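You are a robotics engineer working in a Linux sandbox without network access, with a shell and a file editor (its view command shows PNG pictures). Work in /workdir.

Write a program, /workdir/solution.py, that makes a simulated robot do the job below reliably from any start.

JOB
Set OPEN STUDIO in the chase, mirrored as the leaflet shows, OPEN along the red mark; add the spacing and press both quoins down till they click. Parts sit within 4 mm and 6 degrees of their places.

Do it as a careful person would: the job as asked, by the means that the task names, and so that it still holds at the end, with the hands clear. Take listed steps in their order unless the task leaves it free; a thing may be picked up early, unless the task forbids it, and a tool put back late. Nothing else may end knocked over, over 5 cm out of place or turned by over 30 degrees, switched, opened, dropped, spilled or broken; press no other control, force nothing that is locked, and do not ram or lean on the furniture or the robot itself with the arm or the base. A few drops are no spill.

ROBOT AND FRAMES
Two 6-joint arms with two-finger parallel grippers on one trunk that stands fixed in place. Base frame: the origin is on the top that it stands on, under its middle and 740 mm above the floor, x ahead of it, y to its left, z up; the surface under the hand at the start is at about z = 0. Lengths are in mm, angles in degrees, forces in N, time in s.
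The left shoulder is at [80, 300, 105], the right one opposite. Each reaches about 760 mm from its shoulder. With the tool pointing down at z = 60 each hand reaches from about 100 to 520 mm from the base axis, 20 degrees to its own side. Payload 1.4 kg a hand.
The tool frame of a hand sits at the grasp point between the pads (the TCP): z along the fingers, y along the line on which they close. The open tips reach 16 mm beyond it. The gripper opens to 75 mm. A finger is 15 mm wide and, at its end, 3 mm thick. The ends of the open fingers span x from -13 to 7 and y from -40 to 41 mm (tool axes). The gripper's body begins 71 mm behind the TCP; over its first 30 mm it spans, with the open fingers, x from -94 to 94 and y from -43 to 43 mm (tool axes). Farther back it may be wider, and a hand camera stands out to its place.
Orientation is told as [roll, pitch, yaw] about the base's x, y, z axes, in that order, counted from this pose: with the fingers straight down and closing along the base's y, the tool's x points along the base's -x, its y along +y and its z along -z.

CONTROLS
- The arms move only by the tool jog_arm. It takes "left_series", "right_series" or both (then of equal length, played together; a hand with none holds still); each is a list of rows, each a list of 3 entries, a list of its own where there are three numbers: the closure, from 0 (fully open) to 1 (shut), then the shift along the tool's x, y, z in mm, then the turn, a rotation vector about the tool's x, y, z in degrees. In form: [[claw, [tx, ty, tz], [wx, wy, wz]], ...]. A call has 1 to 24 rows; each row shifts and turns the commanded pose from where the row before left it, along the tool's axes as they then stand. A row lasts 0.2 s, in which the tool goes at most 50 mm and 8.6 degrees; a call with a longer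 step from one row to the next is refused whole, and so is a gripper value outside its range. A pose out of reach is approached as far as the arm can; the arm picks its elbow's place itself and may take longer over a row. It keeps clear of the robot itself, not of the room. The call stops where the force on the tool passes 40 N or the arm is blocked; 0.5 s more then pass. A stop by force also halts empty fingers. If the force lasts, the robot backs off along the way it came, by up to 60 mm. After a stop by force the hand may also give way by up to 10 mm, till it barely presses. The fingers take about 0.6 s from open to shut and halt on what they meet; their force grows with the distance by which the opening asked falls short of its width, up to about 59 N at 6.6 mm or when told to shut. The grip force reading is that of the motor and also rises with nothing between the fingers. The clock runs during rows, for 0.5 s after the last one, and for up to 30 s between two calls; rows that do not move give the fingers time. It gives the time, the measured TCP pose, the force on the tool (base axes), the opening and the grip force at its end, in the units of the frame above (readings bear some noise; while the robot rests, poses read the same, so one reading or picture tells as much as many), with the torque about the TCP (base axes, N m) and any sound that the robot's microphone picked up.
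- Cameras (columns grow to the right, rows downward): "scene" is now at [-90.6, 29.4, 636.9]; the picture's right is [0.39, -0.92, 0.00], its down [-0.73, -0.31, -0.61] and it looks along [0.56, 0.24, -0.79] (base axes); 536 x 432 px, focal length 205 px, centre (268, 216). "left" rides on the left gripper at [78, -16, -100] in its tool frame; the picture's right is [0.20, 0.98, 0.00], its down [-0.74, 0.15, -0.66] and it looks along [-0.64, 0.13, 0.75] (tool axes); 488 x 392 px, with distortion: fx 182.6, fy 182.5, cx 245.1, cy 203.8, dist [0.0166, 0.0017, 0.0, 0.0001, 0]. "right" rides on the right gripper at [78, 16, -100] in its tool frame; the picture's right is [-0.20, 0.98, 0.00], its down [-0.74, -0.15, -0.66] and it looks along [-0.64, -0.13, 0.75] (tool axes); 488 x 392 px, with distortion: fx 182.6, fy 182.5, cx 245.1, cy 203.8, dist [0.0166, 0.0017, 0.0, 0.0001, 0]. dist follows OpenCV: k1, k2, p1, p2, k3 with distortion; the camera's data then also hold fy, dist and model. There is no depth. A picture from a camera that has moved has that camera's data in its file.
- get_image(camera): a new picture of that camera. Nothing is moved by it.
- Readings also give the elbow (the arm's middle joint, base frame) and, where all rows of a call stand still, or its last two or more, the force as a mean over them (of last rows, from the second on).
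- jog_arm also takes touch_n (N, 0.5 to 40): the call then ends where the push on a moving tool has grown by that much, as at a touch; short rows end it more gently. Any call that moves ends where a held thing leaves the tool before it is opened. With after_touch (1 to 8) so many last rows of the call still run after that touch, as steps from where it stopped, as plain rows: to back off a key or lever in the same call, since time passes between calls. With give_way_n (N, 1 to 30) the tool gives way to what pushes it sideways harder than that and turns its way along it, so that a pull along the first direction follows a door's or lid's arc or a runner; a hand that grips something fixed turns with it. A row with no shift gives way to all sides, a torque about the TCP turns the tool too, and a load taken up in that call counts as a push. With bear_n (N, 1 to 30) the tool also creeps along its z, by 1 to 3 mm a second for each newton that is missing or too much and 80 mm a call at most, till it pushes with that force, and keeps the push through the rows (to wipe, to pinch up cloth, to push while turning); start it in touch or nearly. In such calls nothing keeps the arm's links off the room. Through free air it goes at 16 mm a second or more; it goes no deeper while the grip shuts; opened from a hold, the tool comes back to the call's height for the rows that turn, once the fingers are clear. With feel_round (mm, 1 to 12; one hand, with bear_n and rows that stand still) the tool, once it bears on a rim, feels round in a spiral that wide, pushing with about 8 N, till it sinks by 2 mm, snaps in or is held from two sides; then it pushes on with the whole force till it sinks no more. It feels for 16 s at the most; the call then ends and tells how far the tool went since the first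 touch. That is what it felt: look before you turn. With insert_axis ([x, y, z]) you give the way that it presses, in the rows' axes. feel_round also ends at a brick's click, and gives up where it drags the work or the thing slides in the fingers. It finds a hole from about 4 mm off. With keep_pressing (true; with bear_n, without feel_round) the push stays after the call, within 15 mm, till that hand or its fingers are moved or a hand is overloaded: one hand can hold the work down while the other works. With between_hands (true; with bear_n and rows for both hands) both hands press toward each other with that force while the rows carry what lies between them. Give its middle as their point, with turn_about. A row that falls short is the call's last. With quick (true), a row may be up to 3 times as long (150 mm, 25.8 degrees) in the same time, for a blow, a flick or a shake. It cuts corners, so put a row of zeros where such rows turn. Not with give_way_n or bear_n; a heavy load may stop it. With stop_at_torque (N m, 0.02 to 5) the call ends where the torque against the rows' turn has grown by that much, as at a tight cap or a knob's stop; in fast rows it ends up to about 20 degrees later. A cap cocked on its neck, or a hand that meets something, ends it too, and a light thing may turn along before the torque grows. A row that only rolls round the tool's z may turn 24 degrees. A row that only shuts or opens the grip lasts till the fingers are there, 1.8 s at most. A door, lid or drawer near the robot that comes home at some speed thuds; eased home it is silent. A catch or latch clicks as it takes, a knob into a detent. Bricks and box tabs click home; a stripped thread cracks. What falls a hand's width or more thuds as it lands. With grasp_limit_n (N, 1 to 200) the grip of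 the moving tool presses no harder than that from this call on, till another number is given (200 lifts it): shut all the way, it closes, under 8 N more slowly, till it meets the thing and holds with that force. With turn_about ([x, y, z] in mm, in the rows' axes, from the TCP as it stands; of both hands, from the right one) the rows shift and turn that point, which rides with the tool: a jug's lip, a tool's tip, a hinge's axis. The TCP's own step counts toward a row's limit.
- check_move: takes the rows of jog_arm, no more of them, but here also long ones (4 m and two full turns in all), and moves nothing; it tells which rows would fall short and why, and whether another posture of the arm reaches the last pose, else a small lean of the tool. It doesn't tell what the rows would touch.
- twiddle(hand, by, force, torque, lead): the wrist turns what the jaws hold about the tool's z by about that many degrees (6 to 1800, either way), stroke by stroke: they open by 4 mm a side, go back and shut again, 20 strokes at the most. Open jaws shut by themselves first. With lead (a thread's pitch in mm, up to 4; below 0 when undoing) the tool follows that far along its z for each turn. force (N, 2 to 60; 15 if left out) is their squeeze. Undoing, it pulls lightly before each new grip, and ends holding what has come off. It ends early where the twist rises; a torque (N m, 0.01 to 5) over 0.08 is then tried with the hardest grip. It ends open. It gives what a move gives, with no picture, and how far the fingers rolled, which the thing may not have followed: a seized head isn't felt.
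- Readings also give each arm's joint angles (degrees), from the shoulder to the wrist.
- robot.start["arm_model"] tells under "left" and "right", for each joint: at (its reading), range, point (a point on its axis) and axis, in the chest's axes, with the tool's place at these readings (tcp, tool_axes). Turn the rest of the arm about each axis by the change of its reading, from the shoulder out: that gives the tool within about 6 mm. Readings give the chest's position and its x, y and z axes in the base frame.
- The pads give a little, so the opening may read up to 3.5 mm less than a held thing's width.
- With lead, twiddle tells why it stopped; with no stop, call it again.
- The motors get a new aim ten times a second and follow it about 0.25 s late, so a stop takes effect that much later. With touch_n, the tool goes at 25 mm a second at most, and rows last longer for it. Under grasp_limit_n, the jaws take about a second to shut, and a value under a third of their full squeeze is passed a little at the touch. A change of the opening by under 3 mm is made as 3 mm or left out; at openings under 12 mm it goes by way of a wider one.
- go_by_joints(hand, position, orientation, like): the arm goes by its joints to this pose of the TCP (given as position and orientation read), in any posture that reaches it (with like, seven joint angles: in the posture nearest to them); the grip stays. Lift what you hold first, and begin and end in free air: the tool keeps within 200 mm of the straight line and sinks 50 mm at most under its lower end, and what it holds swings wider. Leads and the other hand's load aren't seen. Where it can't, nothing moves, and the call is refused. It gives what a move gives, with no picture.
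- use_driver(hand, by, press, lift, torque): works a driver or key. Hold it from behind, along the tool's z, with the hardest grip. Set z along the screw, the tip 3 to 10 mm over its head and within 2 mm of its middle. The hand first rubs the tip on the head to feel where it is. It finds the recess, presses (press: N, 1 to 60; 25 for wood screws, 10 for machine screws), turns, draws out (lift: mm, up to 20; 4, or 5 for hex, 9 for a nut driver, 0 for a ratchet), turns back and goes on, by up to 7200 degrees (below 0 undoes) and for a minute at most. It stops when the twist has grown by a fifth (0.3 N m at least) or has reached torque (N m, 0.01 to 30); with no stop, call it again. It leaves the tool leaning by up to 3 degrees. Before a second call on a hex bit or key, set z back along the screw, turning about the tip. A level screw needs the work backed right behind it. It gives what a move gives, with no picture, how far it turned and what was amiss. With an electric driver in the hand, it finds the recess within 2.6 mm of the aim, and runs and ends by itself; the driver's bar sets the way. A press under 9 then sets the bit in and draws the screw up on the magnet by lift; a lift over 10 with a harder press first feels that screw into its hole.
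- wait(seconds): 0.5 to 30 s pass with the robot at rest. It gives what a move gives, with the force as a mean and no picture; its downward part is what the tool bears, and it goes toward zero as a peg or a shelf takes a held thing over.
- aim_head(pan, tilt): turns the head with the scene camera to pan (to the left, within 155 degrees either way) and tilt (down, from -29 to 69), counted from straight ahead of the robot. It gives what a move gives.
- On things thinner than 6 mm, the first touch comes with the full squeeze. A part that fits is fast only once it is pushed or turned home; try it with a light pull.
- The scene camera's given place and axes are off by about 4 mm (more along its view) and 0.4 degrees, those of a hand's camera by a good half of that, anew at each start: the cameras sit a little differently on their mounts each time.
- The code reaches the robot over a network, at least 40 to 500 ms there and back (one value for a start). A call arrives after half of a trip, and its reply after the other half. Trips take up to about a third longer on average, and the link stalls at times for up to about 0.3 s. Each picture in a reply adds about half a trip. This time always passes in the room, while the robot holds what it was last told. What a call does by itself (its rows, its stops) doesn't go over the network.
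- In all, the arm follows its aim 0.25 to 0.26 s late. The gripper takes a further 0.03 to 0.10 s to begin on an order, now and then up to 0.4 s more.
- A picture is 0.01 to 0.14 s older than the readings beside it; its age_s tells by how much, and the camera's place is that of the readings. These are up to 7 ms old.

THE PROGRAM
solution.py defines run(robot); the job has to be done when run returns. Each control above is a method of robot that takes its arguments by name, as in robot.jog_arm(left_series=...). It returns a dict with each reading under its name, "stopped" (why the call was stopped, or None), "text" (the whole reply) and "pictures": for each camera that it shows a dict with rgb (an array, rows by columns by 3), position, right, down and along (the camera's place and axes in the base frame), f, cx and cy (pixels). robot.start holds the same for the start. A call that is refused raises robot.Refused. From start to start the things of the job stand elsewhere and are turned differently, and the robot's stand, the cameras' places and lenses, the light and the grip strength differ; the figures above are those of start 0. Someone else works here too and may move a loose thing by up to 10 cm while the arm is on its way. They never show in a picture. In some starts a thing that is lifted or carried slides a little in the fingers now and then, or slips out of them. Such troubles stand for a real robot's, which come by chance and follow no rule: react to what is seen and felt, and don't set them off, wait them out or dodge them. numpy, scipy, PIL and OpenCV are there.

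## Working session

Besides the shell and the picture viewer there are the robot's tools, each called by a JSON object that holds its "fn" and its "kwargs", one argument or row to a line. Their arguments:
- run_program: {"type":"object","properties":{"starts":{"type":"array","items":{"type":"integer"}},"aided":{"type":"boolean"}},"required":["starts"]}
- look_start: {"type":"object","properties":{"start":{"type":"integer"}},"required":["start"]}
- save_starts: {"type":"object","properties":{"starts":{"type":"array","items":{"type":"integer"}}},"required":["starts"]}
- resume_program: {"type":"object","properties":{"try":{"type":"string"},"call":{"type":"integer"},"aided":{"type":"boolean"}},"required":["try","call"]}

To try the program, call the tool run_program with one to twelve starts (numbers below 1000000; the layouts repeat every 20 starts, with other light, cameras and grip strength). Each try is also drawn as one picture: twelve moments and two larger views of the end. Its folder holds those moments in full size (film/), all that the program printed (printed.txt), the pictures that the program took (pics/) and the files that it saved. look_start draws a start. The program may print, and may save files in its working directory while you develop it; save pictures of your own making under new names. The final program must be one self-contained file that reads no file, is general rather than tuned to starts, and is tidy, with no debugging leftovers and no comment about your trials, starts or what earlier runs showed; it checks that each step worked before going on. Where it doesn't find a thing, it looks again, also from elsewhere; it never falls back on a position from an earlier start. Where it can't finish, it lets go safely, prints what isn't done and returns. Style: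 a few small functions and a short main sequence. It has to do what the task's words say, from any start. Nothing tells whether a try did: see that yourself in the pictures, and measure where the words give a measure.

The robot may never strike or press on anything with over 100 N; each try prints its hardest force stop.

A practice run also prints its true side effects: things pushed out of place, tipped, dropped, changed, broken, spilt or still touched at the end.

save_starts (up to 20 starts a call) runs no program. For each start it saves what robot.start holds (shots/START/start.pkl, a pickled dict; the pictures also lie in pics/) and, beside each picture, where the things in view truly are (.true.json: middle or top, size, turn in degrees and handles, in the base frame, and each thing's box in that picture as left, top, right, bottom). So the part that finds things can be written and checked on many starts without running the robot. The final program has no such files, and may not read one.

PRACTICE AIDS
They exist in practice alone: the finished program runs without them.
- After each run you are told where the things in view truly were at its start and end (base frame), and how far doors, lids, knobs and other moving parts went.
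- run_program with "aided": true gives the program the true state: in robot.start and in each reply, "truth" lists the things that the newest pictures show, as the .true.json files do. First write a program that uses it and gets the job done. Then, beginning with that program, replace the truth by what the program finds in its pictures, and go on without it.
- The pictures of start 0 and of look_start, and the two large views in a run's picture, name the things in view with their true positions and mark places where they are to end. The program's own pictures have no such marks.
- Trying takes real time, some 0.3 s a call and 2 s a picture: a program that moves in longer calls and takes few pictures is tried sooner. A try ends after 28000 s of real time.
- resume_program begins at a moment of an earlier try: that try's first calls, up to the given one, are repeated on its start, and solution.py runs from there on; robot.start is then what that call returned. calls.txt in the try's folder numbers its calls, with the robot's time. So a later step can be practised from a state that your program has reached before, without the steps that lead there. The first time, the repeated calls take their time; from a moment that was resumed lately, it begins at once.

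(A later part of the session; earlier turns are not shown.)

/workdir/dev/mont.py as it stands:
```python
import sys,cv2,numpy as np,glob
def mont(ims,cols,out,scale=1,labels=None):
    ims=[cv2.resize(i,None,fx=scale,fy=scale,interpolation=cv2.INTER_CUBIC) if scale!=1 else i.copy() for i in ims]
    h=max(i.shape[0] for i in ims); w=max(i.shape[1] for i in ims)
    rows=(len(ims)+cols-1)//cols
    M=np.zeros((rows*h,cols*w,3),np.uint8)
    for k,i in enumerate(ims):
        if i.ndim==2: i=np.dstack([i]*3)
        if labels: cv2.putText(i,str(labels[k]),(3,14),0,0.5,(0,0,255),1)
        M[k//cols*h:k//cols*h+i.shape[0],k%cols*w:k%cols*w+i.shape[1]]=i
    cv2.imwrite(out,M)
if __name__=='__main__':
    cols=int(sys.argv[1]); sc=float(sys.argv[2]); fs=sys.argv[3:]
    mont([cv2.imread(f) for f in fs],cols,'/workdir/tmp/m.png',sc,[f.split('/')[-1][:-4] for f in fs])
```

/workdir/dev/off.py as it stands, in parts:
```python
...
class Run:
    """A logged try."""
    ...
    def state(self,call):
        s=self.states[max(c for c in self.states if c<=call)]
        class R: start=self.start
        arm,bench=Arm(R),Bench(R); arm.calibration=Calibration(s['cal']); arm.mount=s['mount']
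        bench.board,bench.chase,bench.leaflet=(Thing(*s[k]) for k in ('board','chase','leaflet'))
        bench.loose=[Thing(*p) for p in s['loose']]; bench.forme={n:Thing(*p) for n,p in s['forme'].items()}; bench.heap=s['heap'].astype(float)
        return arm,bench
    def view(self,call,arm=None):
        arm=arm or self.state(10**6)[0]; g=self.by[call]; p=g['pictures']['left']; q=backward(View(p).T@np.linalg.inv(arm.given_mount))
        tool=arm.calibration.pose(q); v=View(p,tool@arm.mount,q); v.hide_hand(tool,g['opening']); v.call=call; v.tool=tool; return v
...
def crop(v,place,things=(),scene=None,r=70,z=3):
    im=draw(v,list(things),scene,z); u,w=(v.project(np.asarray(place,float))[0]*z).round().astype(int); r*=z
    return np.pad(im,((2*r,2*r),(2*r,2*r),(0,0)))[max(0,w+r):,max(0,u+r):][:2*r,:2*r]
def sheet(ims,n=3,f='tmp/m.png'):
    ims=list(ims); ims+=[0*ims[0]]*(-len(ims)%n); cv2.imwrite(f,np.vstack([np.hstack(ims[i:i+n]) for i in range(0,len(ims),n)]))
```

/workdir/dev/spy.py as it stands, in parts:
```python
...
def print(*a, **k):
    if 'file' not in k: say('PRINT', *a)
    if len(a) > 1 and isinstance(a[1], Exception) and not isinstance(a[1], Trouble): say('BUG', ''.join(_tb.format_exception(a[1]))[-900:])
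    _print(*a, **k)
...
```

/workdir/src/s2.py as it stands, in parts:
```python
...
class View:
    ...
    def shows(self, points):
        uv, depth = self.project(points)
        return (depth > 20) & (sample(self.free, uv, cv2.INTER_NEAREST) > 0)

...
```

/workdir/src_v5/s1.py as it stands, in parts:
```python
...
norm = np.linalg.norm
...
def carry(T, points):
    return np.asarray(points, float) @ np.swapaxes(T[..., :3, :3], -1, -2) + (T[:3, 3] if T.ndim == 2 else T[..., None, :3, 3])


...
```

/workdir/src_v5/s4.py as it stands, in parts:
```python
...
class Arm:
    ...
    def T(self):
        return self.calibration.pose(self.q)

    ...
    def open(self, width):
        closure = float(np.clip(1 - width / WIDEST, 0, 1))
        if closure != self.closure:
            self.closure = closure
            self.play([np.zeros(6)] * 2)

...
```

```bash
cd /workdir; cat src/s3.py; cat dev/off.py
```

```text
# ---------------------------------------------------------------- what stands where

# The forme as the leaflet shows it: its parts in the order of setting, and their places in the chase.
FORME = [("blank", 75, 45), ("O", 50, 45), ("P", 21.5, 45), ("E", -4, 45), ("N", -31.5, 45), ("blank", -57, 45),
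         ("reglet", 8.5, 17.5), ("S", 72, -10), ("T", 46.5, -10), ("U", 19.5, -10), ("D", -9, -10), ("I", -29.5, -10),
         ("O", -51, -10), ("blue bar", 8.5, -39.5), ("long quoin", 8.5, -57), ("short quoin", -76.5, 17.5)]
LINE_ENDS, QUOINS = (5, 6, 12, 13), ["long quoin", "short quoin"]
BARS = ["reglet", "blue bar"] + QUOINS
CELL, FAR = 4, 25
PLAN = grid(np.arange(-100, 850, CELL), np.arange(-350, 850, CELL), [0])[:, :, 0]
REACH = norm((PLAN - SHOULDER)[..., :2], axis=2)


def home(number):
    """A part's pose in the chase when the job is done."""
    kind, u, v = FORME[number]
    return shift(u, v, FLOOR + SHAPES[kind].half[Z]) @ spin(Z, 90 * (kind == "short quoin"))


def line_to(number):
    """The numbers of the parts in a line of the forme, up to one of them."""
    return [n for n in range(number + 1) if FORME[n][2] == FORME[number][2]]


def symmetries(kind):
    turns = [np.eye(4)] + [spin(Z, 180)] * (kind not in LETTERS or kind in "OINS")
    return np.array(turns + [turn @ spin(X, 180) for turn in turns if SHAPES[kind].mask is None])


def legible(part):
    return part.kind in LETTERS and part.T[Z, Z] > .7


def unread(part):
    """Whether a part has its marks turned away, so that it may be taken for another or for lying otherwise."""
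    return part.shape.mask is not None and part.T[Z, Z] < .7


def namesakes(kind):
    """The kinds that a part of this kind may prove to be once it is read."""
    return list(LETTERS) if kind in LETTERS else [kind]


def local(thing, points):
    return carry(np.linalg.inv(thing.T), points)


def beyond(thing, points):
    """How far points lie outside an upright thing's footprint; below 0 inside it."""
    return (np.abs(local(thing, points)[..., :2]) - thing.shape.half[:2]).max(-1)


def box_gap(points, lo, hi):
    out = np.maximum(lo - points, points - hi)
    return norm(np.maximum(out, 0), axis=-1) + np.minimum(out.max(-1), 0)


def box_points(lo, hi, step):
    """Points along the edges of a box."""
    points = grid(*[np.linspace(a, b, 2 + int((b - a) / step)) for a, b in zip(lo, hi)]).reshape(-1, 3)
    return points[((points == lo) | (points == hi)).sum(1) > 1]


def corners(thing):
    return carry(thing.T, grid(*[[-1, 1]] * 3).reshape(-1, 3) * thing.shape.half)


def covers(thing, margin):
    """The cells of the plan within a margin of a thing."""
    mask = np.zeros(PLAN.shape[:2], np.uint8)
    hull = cv2.convexHull(((corners(thing) - PLAN[0, 0])[:, [Y, X]] / CELL * 16).astype(np.int32))
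    cv2.fillConvexPoly(mask, hull, 1, shift=4)
    cv2.polylines(mask, [hull], True, 1, max(1, round(2 * margin / CELL)), shift=4)
    return mask > 0


def overlap(a, b):
    points = carry(between(b.T, a.T), grid(*[np.linspace(-.8, .8, 5)] * 3).reshape(-1, 3) * a.shape.half)
    return (np.abs(points) < b.shape.half).all(1).mean() > .15


def set_down(kind, x, y, turned, height):
    return Thing(kind, shift(x, y, height + np.abs(turned[Z, :3]) @ SHAPES[kind].half) @ turned)


def levelled(T):
    """The nearest way for a box to rest on one of its faces, and the angle to it."""
    up = T[:3, np.abs(T[Z, :3]).argmax()]
    up = up * np.sign(up[Z])
    angle, axis = np.degrees(np.arccos(min(up[Z], 1))), np.cross(up, (0, 0, 1))
    return twist(np.r_[0, 0, 0, axis * angle / (norm(axis) + 1e-12)]) @ shift(*-T[:3, 3]) @ T, angle


class Bench:
    """The furniture, the loose parts, and the parts that are set, by their number in the forme."""

    def __init__(self, robot):
        self.board = self.chase = self.leaflet = None
        self.loose, self.forme, self.letdowns, self.heap = [], {}, [], np.zeros(PLAN.shape[:2])
        right = np.linspace(SHOULDER * (1, -1, 1), robot.start["right_position"], 6)
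        self.posts = [(0, 0, 60, 90), (0, 0, 35, 700), (*SHOULDER[:2], 50, 400)] + [(x, y, 100, 420) for x, y, _ in right]

    def scene(self):
        return [*self.loose, *self.forme.values(), self.chase, self.board, TABLE]

    def missing(self):
        return Counter(kind for kind, _, _ in FORME) - Counter(thing.kind for thing in self.scene())

    def offset(self, number, part=None):
        """How far a part is from a home in the forme, along and about the chase's axes."""
        pose = between(self.chase.T, (part or self.forme[number]).T)
        turns = pose @ symmetries(FORME[number][0]) @ np.linalg.inv(home(number))
        return np.r_[pose[:3, 3] - home(number)[:3, 3], untwist(max(turns, key=np.trace))[3:]]

    def nearly_home(self, number, part):
        """Whether pushing will bring a part to a home in the forme."""
        middle, limit = (0, (12, 12, 10, 10, 10, 8)) if part.kind in QUOINS else ((-8, -10, 0, 0, 0, 0), (13, 15, 5, 10, 10, 20))
        return part.kind == FORME[number][0] and (np.abs(self.offset(number, part) - middle) < limit).all()

    def add(self, part):
        """Takes up a part that was found; loose parts that are nearly home count as set if their turn has come."""
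        self.loose.append(part)
        for number in range(len(FORME)):
            near = [part for part in self.loose if self.nearly_home(number, part)]
            if near and number not in self.forme and number <= max(self.forme, default=-1) + 1:
                self.forme[number] = near[0]
                self.loose.remove(near[0])
        self.rename()

    def rename(self):
        """Gives the letters that have not been read the names that are left over, going by their widths."""
        hidden = sorted((part for part in self.loose if part.kind in LETTERS and unread(part)), key=self.trust, reverse=True)
        self.loose = [part for part in self.loose if part not in hidden]
        for part in hidden:
            kinds = [kind for kind in self.missing() if kind in LETTERS] or [part.kind]
            kind = min(kinds, key=lambda kind: abs(LETTERS[kind][0] - LETTERS[part.kind][0]))
            self.loose.append(part if kind == part.kind else Thing(kind, part.T))

    def forget(self, part):
        """Gives up a loose part that was not as it seemed; what is found at its place later is trusted less."""
        self.loose.remove(part)
        self.letdowns.append(part.place)

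    def doubts(self, part):
        return sum(norm(part.place - place) < 20 for place in self.letdowns)

    def trust(self, part):
        return part.score + .2 * legible(part) - .12 * self.doubts(part)

    def ground(self, points):
        """The height of the table, the board or the chase's floor under points."""
        inside = (np.abs(local(self.chase, points)[..., :2]) < INSIDE).all(-1)
        return np.where(inside, self.chase.place[Z] + FLOOR, BOARD_TOP * (beyond(self.board, points) < 0))

    def move_chase(self, T):
        for part in self.forme.values():
            part.T = T @ between(self.chase.T, part.T)
        self.chase.T = T

    def room(self, poses, points, but=None):
        """The gap, up to FAR, between any thing and points that ride on each of the poses."""
        if len(poses) > 500:
            return np.concatenate([self.room(some, points, but) for some in np.array_split(poses, 2)])
        P = carry(poses, points)
        cells = np.clip((P[..., :2] - PLAN[0, 0, :2]) / CELL + .5, 0, np.array(self.heap.shape) - 1).astype(int)
        gaps = np.minimum(P[..., Z] - self.heap[cells[..., X], cells[..., Y]], FAR)
        for x, y, radius, height in self.posts:
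            if (np.hypot(poses[:, X, 3] - x, poses[:, Y, 3] - y) < radius + 250).any():
                gaps = np.minimum(gaps, np.maximum(np.hypot(P[..., X] - x, P[..., Y] - y) - radius, P[..., Z] - height))
        gaps = np.minimum(gaps, box_gap(local(self.leaflet, P), (-216, -7, -160), (216, 60, 154)))
        things = [thing for thing in self.scene()[:-1] if thing is not but]
        low = P[..., Z] < max(corners(thing)[:, Z].max() for thing in things) + FAR
        P, low_gaps = P[low], gaps[low]
        for thing in things:
            near = np.flatnonzero(np.abs(P[:, X] - thing.place[X]) < thing.shape.radius + FAR)
            near = near[np.abs(P[near, Y] - thing.place[Y]) < thing.shape.radius + FAR]
            for lo, hi in thing.shape.solids:
                low_gaps[near] = np.minimum(low_gaps[near], box_gap(local(thing, P[near]), lo, hi))
        gaps[low] = low_gaps
        return gaps.min(-1)


# ---------------------------------------------------------------- finding the things in pictures

# The least and the most warmth and yellowness that a part shows against the grey of the fingers.
HUES = {"blank": ((.2, -.1), (.55, 0)), "reglet": ((-.15, -.01), (.45, .25)), "blue bar": ((-1.5, -.2), (-.3, .2)),
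        **dict.fromkeys(QUOINS, ((-.15, -.01), (.72, .52))), **dict.fromkeys(LETTERS, ((.1, .04), (.68, .34)))}


def best_views(thing, views, count=3):
    merits = np.array([view.merit(thing) for view in views])
    return [views[i] for i in np.argsort(-merits)[:count] if merits[i] >= merits.max() / 4]


def fit_along(part, views, scene, sigma, axes, doubt=.002):
    """Like fit, but gives a new part, and also tries a bar farther along its length, at a loss of score by the mm."""
    steps = (0, -8, 8, -16, 16, -26, 26) if part.kind in BARS and abs(part.T[Z, X]) < .5 else (0,)
    tries = [part.at(part.T @ shift(step)) for step in steps]
    for moved in tries:
        fit(moved, views, [thing for thing in scene if thing is not part], sigma, axes)
    return max(tries, key=lambda moved: moved.score - doubt * norm(moved.place - part.place))


def stain(part, views):
    """How much the colour in the place of a part's top speaks against it; the kindest view counts, as glare may bleach the others."""
    points = carry(part.T, grid(*[np.linspace(-.7, .7, 6)] * 3).reshape(-1, 3) * part.shape.half)
    points[:, Z] = points[:, Z].max() if levelled(part.T)[1] < 10 else points[:, Z]
    hues = [(tints(sample(view.rgb, view.project(points[view.shows(points)])[0]).mean(0)) - view.grey)[1:]
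            for view in views if view.shows(points).sum() >= 20]
    return min([min(np.abs(hue - np.clip(hue, *HUES[part.kind])) @ (1, 4), .2) for hue in hues], default=0)


def refit(part, views, bench):
    """Fits a loose part freely, then again as resting flat if it nearly does."""
    fit(part, views, bench.scene(), (6, 6, 2.5, 6, 6, 8))
    turned, angle = levelled(part.T)
    flat = set_down(part.kind, *part.place[:2], turned, bench.ground(part.place))
    part.flat = angle < (9 if part.kind not in BARS or abs(turned[Z, X]) > .5 else 3.5) and abs(flat.place[Z] - part.place[Z]) < 4
    if part.flat or np.ptp(bench.ground(corners(part))) == 0 and beyond(bench.chase, corners(part)).min() > 3:
        flat.flat = True
        if fit(flat, views, bench.scene(), (3, 3, .1, .2, .2, 4), scales=(3, 2, 2, 1.5, 1, 1)) > part.score - .1 or part.flat:
            part = flat
    part.score -= stain(part, views)
    return part


def worth(part):
    """How much speaks for a part: the outline that the pictures confirm, and resting as parts mostly do."""
    upright = abs(part.T[Z, Z]) > .7 if part.shape.mask is None else part.T[Z, Z] > .7
    return part.expected * (part.score - .48 - .03 * (not upright) - .02 * (not part.flat))


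def likeliest(options, views, bench):
    """The best of several fitted parts; those at the same place are judged by the same views, each view by itself."""
    best = max(options, key=worth)
    rivals, views = [part for part in options if overlap(part, best) and part.score > best.score - .2], best_views(best, views)
    for part in rivals:
        copies = [part.at(part.T) for _ in views]
        for copy, view in zip(copies, views):
            fit(copy, [view], bench.scene(), (2, 2, .3, .3, .3, 1), scales=(2, 1.5, 1))
        part.expected = sum(copy.expected for copy in copies)
        part.score = sum(copy.expected * copy.score for copy in copies) / part.expected - stain(part, views)
    return max(rivals, key=worth)


def faces(kind, upright):
    axis, plain = X if kind in BARS else Y, SHAPES[kind].mask is None
    on_end = [spin(X + Y - axis, 90)] * (kind not in BARS or kind in QUOINS)
    return [np.eye(4)] if upright else [spin(axis, 90)] + [spin(axis, -90), spin(axis, 180)] * (not plain) + on_end


def guesses(kinds, spot, bench, upright):
    """The ways in which parts may stand, or else lie, at a spot; near the board's edge they may lean on it."""
    board = bench.board
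    u, v, _ = local(board, spot)
    outward = (0, np.sign(u), 0) if abs(u) - board.shape.half[X] > abs(v) - board.shape.half[Y] else (-np.sign(v), 0, 0)
    lean = twist(np.r_[0, 0, 0, 22 * board.T[:3, :3] @ outward])
    for kind in kinds:
        yaws = range(0, 180, 5) if kind in BARS else range(0, 360 if kind in LETTERS else 180, 15)
        for face, yaw in itertools.product(faces(kind, upright), yaws):
            yield set_down(kind, *spot[:2], spin(Z, yaw) @ face, bench.ground(spot))
            if -12 < beyond(board, spot) < 32 and kind not in BARS:
                yield set_down(kind, *spot[:2], lean @ spin(Z, yaw) @ face, 0)


def sure(part):
    return legible(part) and part.score > .74


def identify(kinds, spot, views, bench):
    """The part of one of these kinds that best explains the pictures near a spot."""
    paint, tried = "board" if bench.ground(spot) else "table", []
    for bars, upright in ((False, True), (True, True), (True, False), (False, False)):
        options, picked = list(guesses([kind for kind in kinds if (kind in BARS) == bars], spot, bench, upright)), []
        if options and not any(sure(part) and part.kind != "I" for part in tried):
            view = max(views, key=lambda view: sum(view.merit(option) for option in options[:36:9]))
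            for option in search(view, options, *((65, 2.6) if bars else (22, 1.7)), paint)[:40]:
                if len(picked) < 4 and not any(p.kind == option.kind and norm(p.T[:3, :3] - option.T[:3, :3]) < .8 for p in picked):
                    picked.append(option)
            tried += [refit(option, best_views(option, views), bench) for option in picked]
    return likeliest(tried, views, bench)


def lookalikes(part, kinds):
    """The parts that would fill nearly the same space as this one."""
    axis, up = X if part.kind in BARS else Y, np.abs(part.T[Z, :3]).argmax()
    below = part.T[:3, up] * np.sign(-part.T[Z, up])
    for kind in kinds:
        marked = SHAPES[kind].mask is not None
        for roll, flip in itertools.product(range(0, 360 if marked else 180, 90), (0, 180)[:1 + (kind in LETTERS)]):
            turn = spin(axis, roll) @ spin(Z, flip)
            change = np.abs(turn[:3, :3]) @ SHAPES[kind].half - part.shape.half
            if np.abs(change).max() < 6:
                yield Thing(kind, shift(*-below * change[up]) @ part.T @ turn)


def colour_map(views, bench):
    """Lightness, warmth and yellowness over the plan, as they stand out from their surroundings."""
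    points = PLAN + np.multiply.outer(bench.ground(PLAN) + 11, (0, 0, 1))
    total, weights = 0, 1e-20
    for view in views:
        sight = view.T[:3, 3] - points
        sharp = view.shows(points) * (view.focal[0] * sight[..., Z] / (sight * sight).sum(-1))
        weight = (sharp * (sharp > .25))[..., None] ** 2
        total, weights = total + weight * tints(sample(view.rgb, view.project(points)[0])), weights + weight
    seen = weights[..., 0] > 1e-9
    colours = total / weights
    colours = np.where(seen[..., None], colours - np.median(colours[seen], 0), 0) * (100, 150, 500)
    around = cv2.medianBlur(np.clip(colours + 128, 0, 255).astype(np.uint8), 31) - 128.
    return cv2.GaussianBlur((colours - around) / (100, 150, 500) * seen[..., None], (0, 0), 1.3)


def outline_map(kind, views, bench):
    """Where over the plan the outline of a small plain part shows best, tile by tile."""
    clue = np.zeros(PLAN.shape[:2])
    for spot in PLAN[::20, ::20].reshape(-1, 3):
        options = [set_down(kind, *spot[:2], spin(Z, yaw), bench.ground(spot)) for yaw in range(0, 180, 20)]
        if beyond(bench.board, spot) < 220:
            for view in [view for view in best_views(options[0], views, 2) if view.merit(options[0]) > .2]:
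                part = search(view, options, 50, 2, "board" if bench.ground(spot) else "table")[0]
                cells = covers(part, 0)
                clue[cells] = np.maximum(clue[cells], part.score / .15 - norm(PLAN[cells] - part.place, axis=1) / 100)
    return clue


def peaks(clue, found):
    """The spots of the plan where a clue is strongest, away from the parts found so far."""
    for _ in range(24):
        for part in found:
            clue[covers(part, 8)] = 0
        if clue.max() < 1:
            break
        spot = PLAN[np.unravel_index(clue.argmax(), clue.shape)]
        clue[norm(PLAN - spot, axis=2) < 18] = 0
        yield spot


def find_parts(views, bench):
    """Candidates for the missing parts, best first, from wherever their colours or outlines stand out."""
    light, warm, yellow = np.moveaxis(colour_map(views, bench), -1, 0)
    free = (cv2.blur(bench.heap, (7, 7)) < 1) & (REACH < 680) & (REACH > 90) & (norm(PLAN, axis=2) > 70) & (beyond(bench.board, PLAN) < 220)
    free &= ~covers(bench.leaflet, 8) & (covers(bench.chase, 8) <= bool(bench.forme))
    known, found = bench.scene()[:-3], []
    for part in known:
        free &= ~covers(part, 8)
    for group, clue in [(["blue bar"], -warm / .25), ([*LETTERS, *QUOINS, "reglet"], yellow / .06),
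                        (["reglet", *QUOINS], light / .25), (["blank"], None)]:
        wanted = Counter({kind: count for kind, count in bench.missing().items() if kind in group})
        if wanted:
            for spot in peaks(free * (outline_map("blank", views, bench) if clue is None else clue), found):
                kinds = list(wanted - Counter(part.kind for part in found if sure(part) or part.score > .75 and part.kind not in LETTERS))
                plain = [part for part in found if part.kind in group and (part.kind in BARS or not unread(part))]
                if not kinds or sum(min(part.score, bench.trust(part)) > .7 for part in plain) >= wanted.total():
                    break
                part = identify(kinds, spot, views, bench)
                rivals = [other for other in known + found if overlap(part, other) or overlap(other, part)]
                if part.score > .5 and not set(rivals) & set(known) and worth(part) > sum(map(worth, rivals)):
                    found[:] = [other for other in found if other not in rivals] + [part]
    return sorted(found, key=bench.trust, reverse=True)


def find_chase(view, board, guess, reach, turn):
    """The chase, up to so many mm and degrees from a guess at its pose."""
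    guesses = [Thing("chase", shift(*guess[:2, 3], BOARD_TOP) @ levelled(guess)[0] @ spin(Z, a)) for a in range(-turn, turn, 6)]
    chase = search(view, guesses, reach, 5, "board")[0]
    fit(chase, [view], [board, TABLE], (10, 10, .5, 1, 1, 5))
    return chase


def find_board(view):
    """The board, with its y axis pointing away from the arm."""
    middle = view.T[:3, 3] - view.T[:3, Z] * view.T[Z, 3] / view.T[Z, Z]
    board = search(view, [set_down("board", *middle[:2], spin(Z, a), 0) for a in range(0, 180, 4)], 250, 8, "table")[0]
    fit(board, [view], [TABLE], (15, 15, .1, .1, .1, 5))
    return board.at(board.T @ spin(Z, 180 * (board.T[:3, Y] @ (board.place - SHOULDER) < 0)))


def find_leaflet(view, board):
    """The leaflet, which leans behind the board."""
    leaflet = Thing("leaflet", board.T @ shift(0, 260, 131) @ spin(X, -25.5))
    for reach in (150, 60, 30):
        middle = shift(*leaflet.place)
        poses = middle @ spin(Z, np.linspace(-.1, .1, 9) * reach) @ between(middle, leaflet.T)
        leaflet = search(view, [leaflet.at(T) for T in poses], reach, 6, "table")[0]
    fit(leaflet, [view], [board, TABLE], (15, 15, .1, .1, .1, 4))
    return leaflet


def find_heaps(view):
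    """Heights over the plan for large yellow heaps such as a rag."""
    rgb = sample(view.rgb, view.project(PLAN + (0, 0, 8))[0])
    yellow = tints(rgb)[..., 2]
    yellow = (yellow - np.median(yellow)) * view.shows(PLAN)
    disc = lambda mm: cv2.getStructuringElement(cv2.MORPH_ELLIPSE, (mm // CELL | 1,) * 2)
    mask = (yellow > .24) | (yellow > .05) & (rgb[..., 0] > 245)
    mask = cv2.morphologyEx(mask.astype(np.uint8), cv2.MORPH_CLOSE, disc(12))
    core = cv2.erode(mask, disc(60)) & (cv2.blur(yellow.astype("f"), (15, 15)) > .24)
    mask = cv2.morphologyEx(mask & cv2.dilate(core, disc(170)), cv2.MORPH_OPEN, disc(36))
    for contour in cv2.findContours(mask, cv2.RETR_EXTERNAL, cv2.CHAIN_APPROX_SIMPLE)[0]:
        cv2.fillConvexPoly(mask, cv2.convexHull(contour), 1)
    return np.minimum(1.3 * CELL * cv2.distanceTransform(mask, cv2.DIST_L2, 3), 80)
import os; os.environ['OMP_NUM_THREADS']=os.environ['OPENBLAS_NUM_THREADS']='1'
import sys,glob,pickle,time
for f in sorted(glob.glob('/workdir/%s/s*.py'%os.environ.get('SRC','src'))): exec(compile(open(f).read(),f,'exec'))
sys.path.insert(0,'/workdir/dev')
from mont import mont
from multiprocessing import Pool
np.set_printoptions(precision=1,suppress=True,linewidth=190)
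STARTS=[0,2,3,4,5,6,7,8,9,11]
def kind(t):
    n=t['name']
    if 'letter' in n: return n.split()[1].upper()
    for k,v in dict(blank='blank',reglet='reglet',blue='blue bar',long='long quoin',short='short quoin',chase='chase').items():
        if k in n: return v
def load(s):
    L=pickle.load(open(f'/workdir/runs/007_start{s}/log.pkl','rb')); T={}
    for g in L:
        for t in g['truth']:
            if kind(t): T[(t['name'],round(t['centre'][0]/20),round(t['centre'][1]/20))]=t
    return L,list(T.values())
def draw(v,things,scene=None,z=2,col=(0,255,0)):
    im=cv2.resize(v.rgb[:,:,::-1].clip(0,255).astype(np.uint8),None,fx=z,fy=z,interpolation=cv2.INTER_CUBIC)
    for t in things:
        o=Outline(v,t,things if scene is None else scene)
        for p in v.project(carry(t.T,o.edges[:,:3]))[0]: cv2.circle(im,tuple((((p+.5)*z-.5)*16).round().astype(int).tolist()),6,col,-1,cv2.LINE_AA,4)
    return im
def yaw(T): return np.degrees(np.arctan2(T[1,0],T[0,0]))
def tilt(T): return np.degrees(np.arccos(np.clip(T[2,2],-1,1)))
NEW=[0,2,3,5,6,8,9,10,14,19]
class Replay:
    """Gives the logged pictures in turn; moves arrive exactly."""
    def __init__(self,s,run='013'):
        self.L=pickle.load(open(f'/workdir/runs/{run}_start{s}/log.pkl','rb')); self.start=self.L[0]; self.i=0; self.T=read_pose(self.start); T={}
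        for g in self.L:
            for t in g.get('truth',[]):
                if kind(t): T[(t['name'],round(t['centre'][0]/20),round(t['centre'][1]/20))]=t
        self.truth=list(T.values())
    def jog_arm(self,left_series,**k):
        from scipy.spatial.transform import Rotation as Rot
        for c,t,w in left_series: self.T=self.T@twist(np.r_[t,w])
        return dict(left_position=self.T[:3,3],left_orientation=Rot.from_matrix((self.T@DOWN)[:3,:3]).as_euler('xyz',degrees=True),left_gripper_width=75*(1-c),stopped=None)
    def check_move(self,**k): return {}
    def get_image(self,camera):
        self.i+=1; g=self.L[self.i]; self.T=read_pose(g); return g
class Run:
    """A logged try."""
    def __init__(self,name):
        d=glob.glob('/workdir/runs/%s*/log.pkl'%name)[0]; self.__dict__.update(pickle.load(open(d,'rb'))); self.by={g['call']:g for g in self.pics}
    def state(self,call):
        s=self.states[max(c for c in self.states if c<=call)]
        class R: start=self.start
        arm,bench=Arm(R),Bench(R); arm.calibration=Calibration(s['cal']); arm.mount=s['mount']
        bench.board,bench.chase,bench.leaflet=(Thing(*s[k]) for k in ('board','chase','leaflet'))
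        bench.loose=[Thing(*p) for p in s['loose']]; bench.forme={n:Thing(*p) for n,p in s['forme'].items()}; bench.heap=s['heap'].astype(float)
        return arm,bench
    def view(self,call,arm=None):
        arm=arm or self.state(10**6)[0]; g=self.by[call]; p=g['pictures']['left']; q=backward(View(p).T@np.linalg.inv(arm.given_mount))
        tool=arm.calibration.pose(q); v=View(p,tool@arm.mount,q); v.hide_hand(tool,g['opening']); v.call=call; v.tool=tool; return v
    def truth(self,call): return [t for t in self.by[call].get('truth',[]) if kind(t)]
def crop(v,place,things=(),scene=None,r=70,z=3):
    im=draw(v,list(things),scene,z); u,w=(v.project(np.asarray(place,float))[0]*z).round().astype(int); r*=z
    return np.pad(im,((2*r,2*r),(2*r,2*r),(0,0)))[max(0,w+r):,max(0,u+r):][:2*r,:2*r]
def sheet(ims,n=3,f='tmp/m.png'):
    ims=list(ims); ims+=[0*ims[0]]*(-len(ims)%n); cv2.imwrite(f,np.vstack([np.hstack(ims[i:i+n]) for i in range(0,len(ims),n)]))
```

```bash
cd /workdir; grep -n "" runs/028_start72/log.txt | sed -n '1,400p' | cut -c1-200 | awk 'NR>60 && NR<200'
```

```text
61:[528 c389 r1183] candidates short quoin 0.86; E 0.76
62:[547 c397 r1200]   study short quoin [122.1 102.8  19.6] y45 t0 s0.86 -> short quoin [122.7 102.4  19.8] y45 t0 s0.86
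63:[561 c405 r1230]   study E [361.2 173.9  26.3] y-159 t90 s0.76 -> E [360.9 173.7  26.2] y-54 t90 s0.71
64:[561 c405 r1230] stock missing {}
65:[561 c405 r1230] SET 3 E refusals 0
66:[561 c406 r1246]   pick E [360.9 173.7  26.2] y-54 t90 s0.71 cost 21.5 spare 12 lean 10 pad [-8.   0.  -1.2]
67:[587 c414 r1255]   held 40.9/42 seen [0.  0.3 1.6] s0.73
68:[593 c420 r1265]   stop 155 after 19.1 slid [-1.6 -0.   0. ] s0.12
69:[603 c428 r1282]   pick E [368. 522.  12.] y180 t90 s0.00 cost 14.7 spare 12 lean 50 pad [0. 0. 5.]
70:[612 c432 r1286]     NOT THERE E [368. 522.  12.] y180 t90 s0.00 seen E [363.7 522.2  11.9] y-44 t90 s0.31 exp 165
71:[632 c446 r1302]   held 41.2/42 seen [ 0.   1.7 -3.4] s0.80
72:[641 c455 r1314]   stop 17 after 9.8 slid [-1.5 -0.   0. ] s0.23
73:[667 c475 r1349]   study E [308.  430.   11.5] y-60 t0 s0.00 -> E [310.6 429.3  11.4] y-60 t180 s0.85
74:[667 c476 r1362]   pick E [310.6 429.3  11.4] y-60 t180 s0.85 cost 28.1 spare 12 lean 40 pad [ 0.  17.  -1.2]
75:[694 c485 r1372]   held 23.3/24 seen [-0.5  2.6  0. ] s0.76
76:[703 c494 r1386]   stop 23 after 23.2 slid [-1.5 -0.   0.4] s0.79
77:[714 c503 r1404]   pick E [308. 430.  21.] y60 t90 s0.00 cost 18.4 spare 12 lean 0 pad [ 0.   0.  -1.2]
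78:[736 c515 r1417]   held 23.1/24 seen [-1.2  0.   4.5] s0.87
79:[745 c522 r1431]   stop 31 after 18.3 slid [-0.2 -0.   0.3] s0.44
80:[755 c530 r1442]    move calls 5 [-0.3 -0.2 -0.8  0.1  0.   0. ]
81:[761 c535 r1456]   pick E [308. 430.  21.] y-140 t90 s0.00 cost 13.4 spare 12 lean 40 pad [0. 0. 5.]
82:[780 c547 r1467]   held 23.1/24 seen [0.2 0.  0.7] s0.69
83:[787 c554 r1477]   stop 100 after 9.8 slid [-0.4  0.   0. ] s0.18
84:[814 c574 r1511]   study E [368.  522.   11.5] y160 t0 s0.00 -> E [370.9 525.2  11.3] y-20 t0 s0.81
85:[814 c575 r1521]   pick E [370.9 525.2  11.3] y-20 t0 s0.81 cost 10.2 spare 12 lean 0 pad [-8.   0.  -1.2]
86:[844 c589 r1535]   held 41.2/42 seen [ 1.2 -0.9 -0. ] s0.86
87:[852 c596 r1547]   stop 8 after 9.8 slid [-0.  -0.  -0.1] s0.73
88:[864 c605 r1558]   pick E [308.  430.   11.5] y120 t0 s0.00 cost 5.3 spare 12 lean 10 pad [8. 0. 5.]
89:[882 c616 r1571]   held 40.9/42 seen [-1.3 -0.6 -0. ] s0.84
90:[889 c622 r1580]   stop 0 after 0.0 slid [ 0.9 -1.9 -0.2] s0.69
91:[908 c637 r1603]    move calls 6 [-0.2  0.   0.1  0.3 -0.1  0. ]
92:[915 c641 r1608] PRINT Setback: something is in the way
93:[972 c691 r1655] stock views [649, 652, 655, 658, 661, 664, 667, 670, 673, 676, 679, 682, 685, 688, 691]
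94:[972 c691 r1655]     chase [-3.2 -1.2  0.  -0.  -0.   0.4] [336.2 199.1   9.7] y-135.2 t0.4
95:[979 c694 r1663]     chase [ 2.8  0.3 -0.  -0.  -0.  -0.3] [334.5 197.    9.7] y-135.5 t0.4
96:[979 c694 r1663] stock missing {}
97:[979 c694 r1663] SET 3 E refusals 0
98:[979 c695 r1665]   pick E [308.8 428.2  11.1] y120 t0 s0.81 cost 4.9 spare 12 lean 10 pad [8. 0. 5.]
99:[994 c706 r1675]    move calls 5 [ 0.1 -0.4 -0.1  0.1 -0.   0. ]
100:[1000 c710 r1680]   held 40.9/42 seen [ 1.4 -0.4 -0. ] s0.85
101:[1007 c716 r1690]   stop 0 after 0.0 slid [ 1.2 -4.9 -0.4] s0.68
102:[1023 c727 r1708]    move calls 5 [ 0.1  0.6 -0.4  0.1  0.   0.1]
103:[1031 c733 r1716] PRINT Setback: something is in the way
104:[1093 c783 r1770] stock views [740, 743, 746, 749, 752, 756, 759, 762, 765, 768, 771, 774, 780, 783]
105:[1098 c787 r1776] stock missing {}
106:[1098 c787 r1776] SET 3 E refusals 0
107:[1098 c788 r1778]   pick E [309.7 427.9  10.9] y120 t0 s0.80 cost 4.9 spare 12 lean 10 pad [8. 0. 5.]
108:[1114 c800 r1788]    move calls 6 [-0.2 -0.7  0.3  0.1  0.1 -0.2]
109:[1119 c803 r1793]   held 40.9/42 seen [ 1.2 -0.1  0. ] s0.85
110:[1126 c810 r1801]   stop 0 after 0.0 slid [ 3.3 -1.8 -0.3] s0.67
111:[1149 c826 r1829] PRINT Setback: something is in the way
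112:[1200 c870 r1871] stock views [833, 836, 839, 842, 846, 849, 852, 855, 858, 861, 864, 867, 870]
113:[1206 c873 r1877] stock missing {}
114:[1206 c873 r1877] SET 3 E refusals 0
115:[1206 c874 r1878]   pick E [311.3 427.2  10.5] y120 t0 s0.82 cost 4.8 spare 12 lean 10 pad [8. 0. 5.]
116:[1221 c885 r1890]   held 40.9/42 seen [ 1.5  0.1 -0. ] s0.86
117:[1228 c892 r1901]   stop 0 after 0.0 slid [ 2.5 -1.9 -0.3] s0.69
118:[1249 c906 r1927] PRINT Setback: something is in the way
119:[1307 c956 r1976] stock views [914, 917, 920, 923, 926, 929, 932, 935, 938, 941, 944, 947, 950, 953, 956]
120:[1307 c956 r1977]     chase [-2.9 -0.7  0.  -0.  -0.   0.3] [336.4 199.1   9.6] y-135.2 t0.3
121:[1313 c959 r1984]     chase [ 2.9  0.2 -0.  -0.  -0.  -0.4] [334.4 197.    9.6] y-135.5 t0.3
122:[1313 c959 r1984] stock missing {}
123:[1313 c959 r1984] SET 3 E refusals 0
124:[1313 c960 r1985]   pick E [311.6 426.8  10.3] y120 t0 s0.80 cost 4.8 spare 12 lean 10 pad [8. 0. 5.]
125:[1331 c972 r1998]   held 40.9/42 seen [ 0.5 -0.5  0. ] s0.84
126:[1337 c978 r2007]   stop 0 after 0.0 slid [ 1.5 -4.8 -0.4] s0.67
127:[1356 c991 r2028]    move calls 5 [-0.1  0.3 -0.2 -0.  -0.1 -0.1]
128:[1362 c995 r2033] PRINT Setback: something is in the way
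129:[1416 c1042 r2082] stock views [1002, 1005, 1008, 1011, 1014, 1018, 1021, 1024, 1027, 1030, 1033, 1036, 1039, 1042]
130:[1421 c1045 r2088] stock missing {}
131:[1421 c1045 r2088] SET 3 E refusals 0
132:[1421 c1046 r2090]   pick E [314.1 425.5  10.3] y118 t1 s0.88 cost 4.4 spare 12 lean 10 pad [8. 0. 5.]
133:[1437 c1057 r2101]   held 40.9/42 seen [1.  0.5 0. ] s0.84
134:[1443 c1063 r2110]   stop 0 after 0.0 slid [ 1.  -1.9 -0.3] s0.69
135:[1464 c1077 r2133] PRINT Setback: something is in the way
136:[1518 c1121 r2176] stock views [1084, 1087, 1090, 1093, 1097, 1100, 1103, 1106, 1109, 1112, 1115, 1118, 1121]
137:[1524 c1124 r2183] stock missing {}
138:[1524 c1124 r2183] SET 3 E refusals 0
139:[1524 c1125 r2184]   pick E [316.1 428.   10.1] y119 t1 s0.83 cost 4.6 spare 12 lean 10 pad [8. 0. 5.]
140:[1540 c1135 r2196]   held 40.9/42 seen [0.7 0.1 0. ] s0.85
141:[1547 c1142 r2206]   stop 0 after 0.0 slid [ 2.4 -1.9 -0.4] s0.69
142:[1568 c1156 r2230] PRINT Setback: something is in the way
143:[1579 c1162 r2238] FINAL [-1.3 -9.2  0.2] [-0.5 -9.8  0.1] [-0.5 -9.2  0.3] [ -1.7 -13.1   5.4] [-4.7 -8.8 -0.3]
144:[1579 c1162 r2238] PRINT Not done: the blank is not in its place; the O is not in its place; the P is not in its place; the E is not in its place; the N is not in its place; the blank is not in it
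145:[1579 c1162 r2238] END
```

```bash
cd /workdir; sed -n '1,62p' runs/028_start72/log.txt | cut -c1-200; cat > tmp/v72.py <<'E'
exec(open('dev/off.py').read())
r=Run('028_start72')
cs=[c for c in sorted(r.by) if 225<=c<=400]
print(cs)
ims=[]
for c in cs:
    arm,bench=r.state(c)
    try: v=r.view(c)
    except Exception as e: continue
    p=carry(bench.chase.T,(-4,35,20))
    if not v.shows(p[None])[0]: continue
    if norm(v.T[:3,3]-p)>260: continue
    im=crop(v,p,(),None,r=70,z=3); cv2.putText(im,str(c),(5,25),0,.8,(0,255,255),2); ims.append(im)
print(len(ims))
sheet(ims[:12],4)
E
python tmp/v72.py
```

```text
[66 c54 r78] stock views [5, 8, 11, 14, 17, 20, 23, 26, 29, 32, 36, 39, 42, 45, 48, 51, 54]
[66 c54 r606] candidates O 0.89; U 0.89; S 0.88; P 0.88; D 0.87; I 0.87; O 0.86; E 0.86; T 0.85; N 0.82; blank 0.92; blue bar 0.90; short quoin 0.84; blank 0.80; reglet 0.77
[107 c64 r640]   study blank [491.5 347.9  18.1] y45 t0 s0.92 -> blank [491.9 348.   18.1] y45 t0 s0.90
[118 c70 r670]   study blue bar [182.9  41.   18.4] y45 t0 s0.90 -> blue bar [183.   41.2  18.4] y45 t0 s0.92
[133 c76 r697]   study short quoin [121.7 102.5  19.6] y45 t0 s0.84 -> long quoin [154.4  70.9  19.7] y45 t0 s0.81
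[151 c87 r717]   study blank [537.7 469.4  13.8] y11 t17 s0.80 -> blank [537.  469.6  16.9] y10 t19 s0.65
[163 c94 r732]   study reglet [217.4  15.2  18. ] y45 t0 s0.77 -> reglet [212.7  11.3  18.4] y45 t0 s0.87
[163 c94 r732] stock missing {'short quoin': 1}
[163 c94 r742] feet [-0.5  1.   0.5 -2.6 -0.9 -1.4 -2.3 -4.7 -1.5 -0.3 -1.4 -0.  -0.3 -0.1 -4.1 -0.1 -0.2 -0. ] chase [336.3 198.9   9.9] y-135 t0 s0.88
[163 c94 r742] SET 0 blank refusals 0
[163 c96 r751]   pick blank [491.9 348.   18.1] y45 t0 s0.90 cost 1.0 spare 12 lean 20 pad [0. 0. 5.]
[185 c106 r762]   held 18.7/20 seen [ 1.2  0.3 -0. ] s0.85
[190 c111 r773]   pick blank [492.5 349.1  18. ] y44 t0 s0.85 cost 1.2 spare 12 lean 10 pad [0. 0. 5.]
[203 c120 r782]    move calls 5 [-0.5 -0.   0.4 -0.2  0.2 -0. ]
[209 c125 r787]    move calls 5 [ 1.  -0.1  0.1 -0.1  0.2 -0.3]
[211 c126 r789]   held 40.9/42 seen [-0.  -1.3 -0. ] s0.87
[218 c137 r799]   stop 1 after 0.0 slid [ 4.8 -0.5 -8.1] s0.66
[233 c150 r824]   offset [-0.7 -8.3 -0.4] s0.95
[233 c150 r824] SET 1 O refusals 0
[233 c152 r827]   pick O [412.  354.5  20.6] y-34 t0 s0.86 cost 0.5 spare 12 lean 10 pad [ 0.   0.  -1.2]
[251 c163 r843]   held 40.9/42 seen [-0.7  0.6 -0. ] s0.89
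[257 c170 r851]   stop 1 after 0.0 slid [1.3 0.  0.5] s0.69
[263 c175 r858]    move calls 5 [ 0.6  0.8 -0.2  0.1  0.1  0.1]
[273 c183 r871]   offset [ 0.5 -7.6 -1. ] s0.90
[273 c183 r871] SET 2 P refusals 0
[273 c184 r873]   pick P [524.5 292.5  20.5] y-71 t0 s0.88 cost 2.0 spare 12 lean 10 pad [ 0.   0.  -1.2]
[290 c197 r886]    move calls 6 [-0.1  0.4  0.3 -0.3 -0.3  0. ]
[291 c198 r888]   held 41.2/42 seen [-1.3  0.3 -0. ] s0.89
[296 c204 r897]   stop 0 after 0.0 slid [ 1.   0.1 -0.1] s0.71
[307 c213 r911]    move calls 7 [ 0.3  0.7  0.6 -0.2 -0.   0.1]
[314 c219 r921]   offset [ 0.3 -7.7  0.9] s0.86
[314 c219 r921] SET 3 E refusals 0
[314 c220 r922]   pick E [358.5 381.2  17.1] y19 t14 s0.86 cost 2.4 spare 12 lean 14 pad [0. 0. 5.]
[326 c228 r931]   held 41.2/42 seen [0.1 1.3 0.3] s0.70
[335 c237 r945]   stop 0 after 0.0 slid [-0.5 -0.1  0.2] s0.78
[347 c246 r962]   offset [ 0.1 -8.2 -0. ] s0.85
[347 c246 r962] SET 4 N refusals 0
[347 c247 r963]   pick N [ 273.7 -130.5   18.5] y-15 t14 s0.82 cost 4.4 spare 17 lean 27 pad [0. 0. 5.]
[362 c258 r973]    move calls 7 [ 0.9  0.4 -0.3 -0.1  0.1  0. ]
[367 c261 r980]   held 41.6/42 seen [1.6 0.3 0.4] s0.70
[373 c267 r991]     chase [ 2.1 -0.1 -0.1  0.   0.   0.3] [335.3 197.8   9.9] y-135.0 t0.3
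[373 c268 r992]   stop 1 after 0.0 slid [ 2.8 -1.5  0. ] s0.19
[385 c279 r1018]    move calls 8 [-0.4  0.2  0.1 -0.2  0.1 -0.2]
[393 c285 r1034]     chase [ 2.   0.7 -0.1  0.   0.  -0.4] [334.3 195.9   9.8] y-135.4 t0.3
[393 c285 r1034]   offset [ 1.1 -9.7 -0.4] s0.66
[393 c285 r1034] SET 5 blank refusals 0
[393 c286 r1035]   pick blank [537.  469.6  16.9] y10 t19 s0.65 cost 7.4 spare 22 lean 27 pad [0. 0. 5.]
[408 c295 r1048]   held 18.9/20 seen [-0.2  0.7  0.1] s0.72
[413 c299 r1055]   pick blank [536.8 470.3  16.9] y10 t19 s0.72 cost 3.0 spare 12 lean 29 pad [6. 0. 5.]
[426 c308 r1064]    move calls 5 [-0.1  0.5  0.   0.  -0.   0. ]
[434 c313 r1071]   held 41.4/42 seen [-1.7 -1.9 -0.9] s0.74
[441 c323 r1082]   stop 1 after 0.0 slid [ 1.6 -0.  -0. ] s0.54
[447 c328 r1090]    move calls 5 [-0.   0.9  0.1 -0.   0.1  0.2]
[458 c337 r1113]     chase [ 1.8  0.7 -0.1  0.   0.   0.6] [333.5 195.1   9.7] y-135.9 t0.4
[464 c342 r1117]     chase [-3.1 -1.2  0.  -0.   0.   0.7] [334.9 198.1   9.7] y-135.2 t0.4
[464 c342 r1117]     NOT THERE E [363.5 174.8  26. ] y-135 t0 s0.85 seen E [362.9 176.6  26. ] y-135 t0 s0.23 exp 137
[474 c347 r1125]     NOT THERE E [364.7 174.4  26. ] y-136 t0 s0.85 seen E [361.8 173.   26. ] y-130 t0 s0.24 exp 157
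[478 c350 r1129]     NOT THERE E [365.5 176.1  26. ] y-135 t0 s0.85 seen E [363.  175.4  26. ] y-134 t0 s0.31 exp 152
[478 c350 r1129] PRINT Setback: the E is not where it was put
[522 c386 r1167] stock views [355, 358, 361, 364, 368, 371, 374, 377, 380, 383, 386]
[528 c389 r1183] candidates short quoin 0.86; E 0.76
[547 c397 r1200]   study short quoin [122.1 102.8  19.6] y45 t0 s0.86 -> short quoin [122.7 102.4  19.8] y45 t0 s0.86
[236, 246, 251, 267, 285, 291, 303, 322, 337, 342, 347, 350, 355, 358, 361, 364, 368, 371, 374, 377, 380, 383, 386, 389, 394, 397, 400]
12
```

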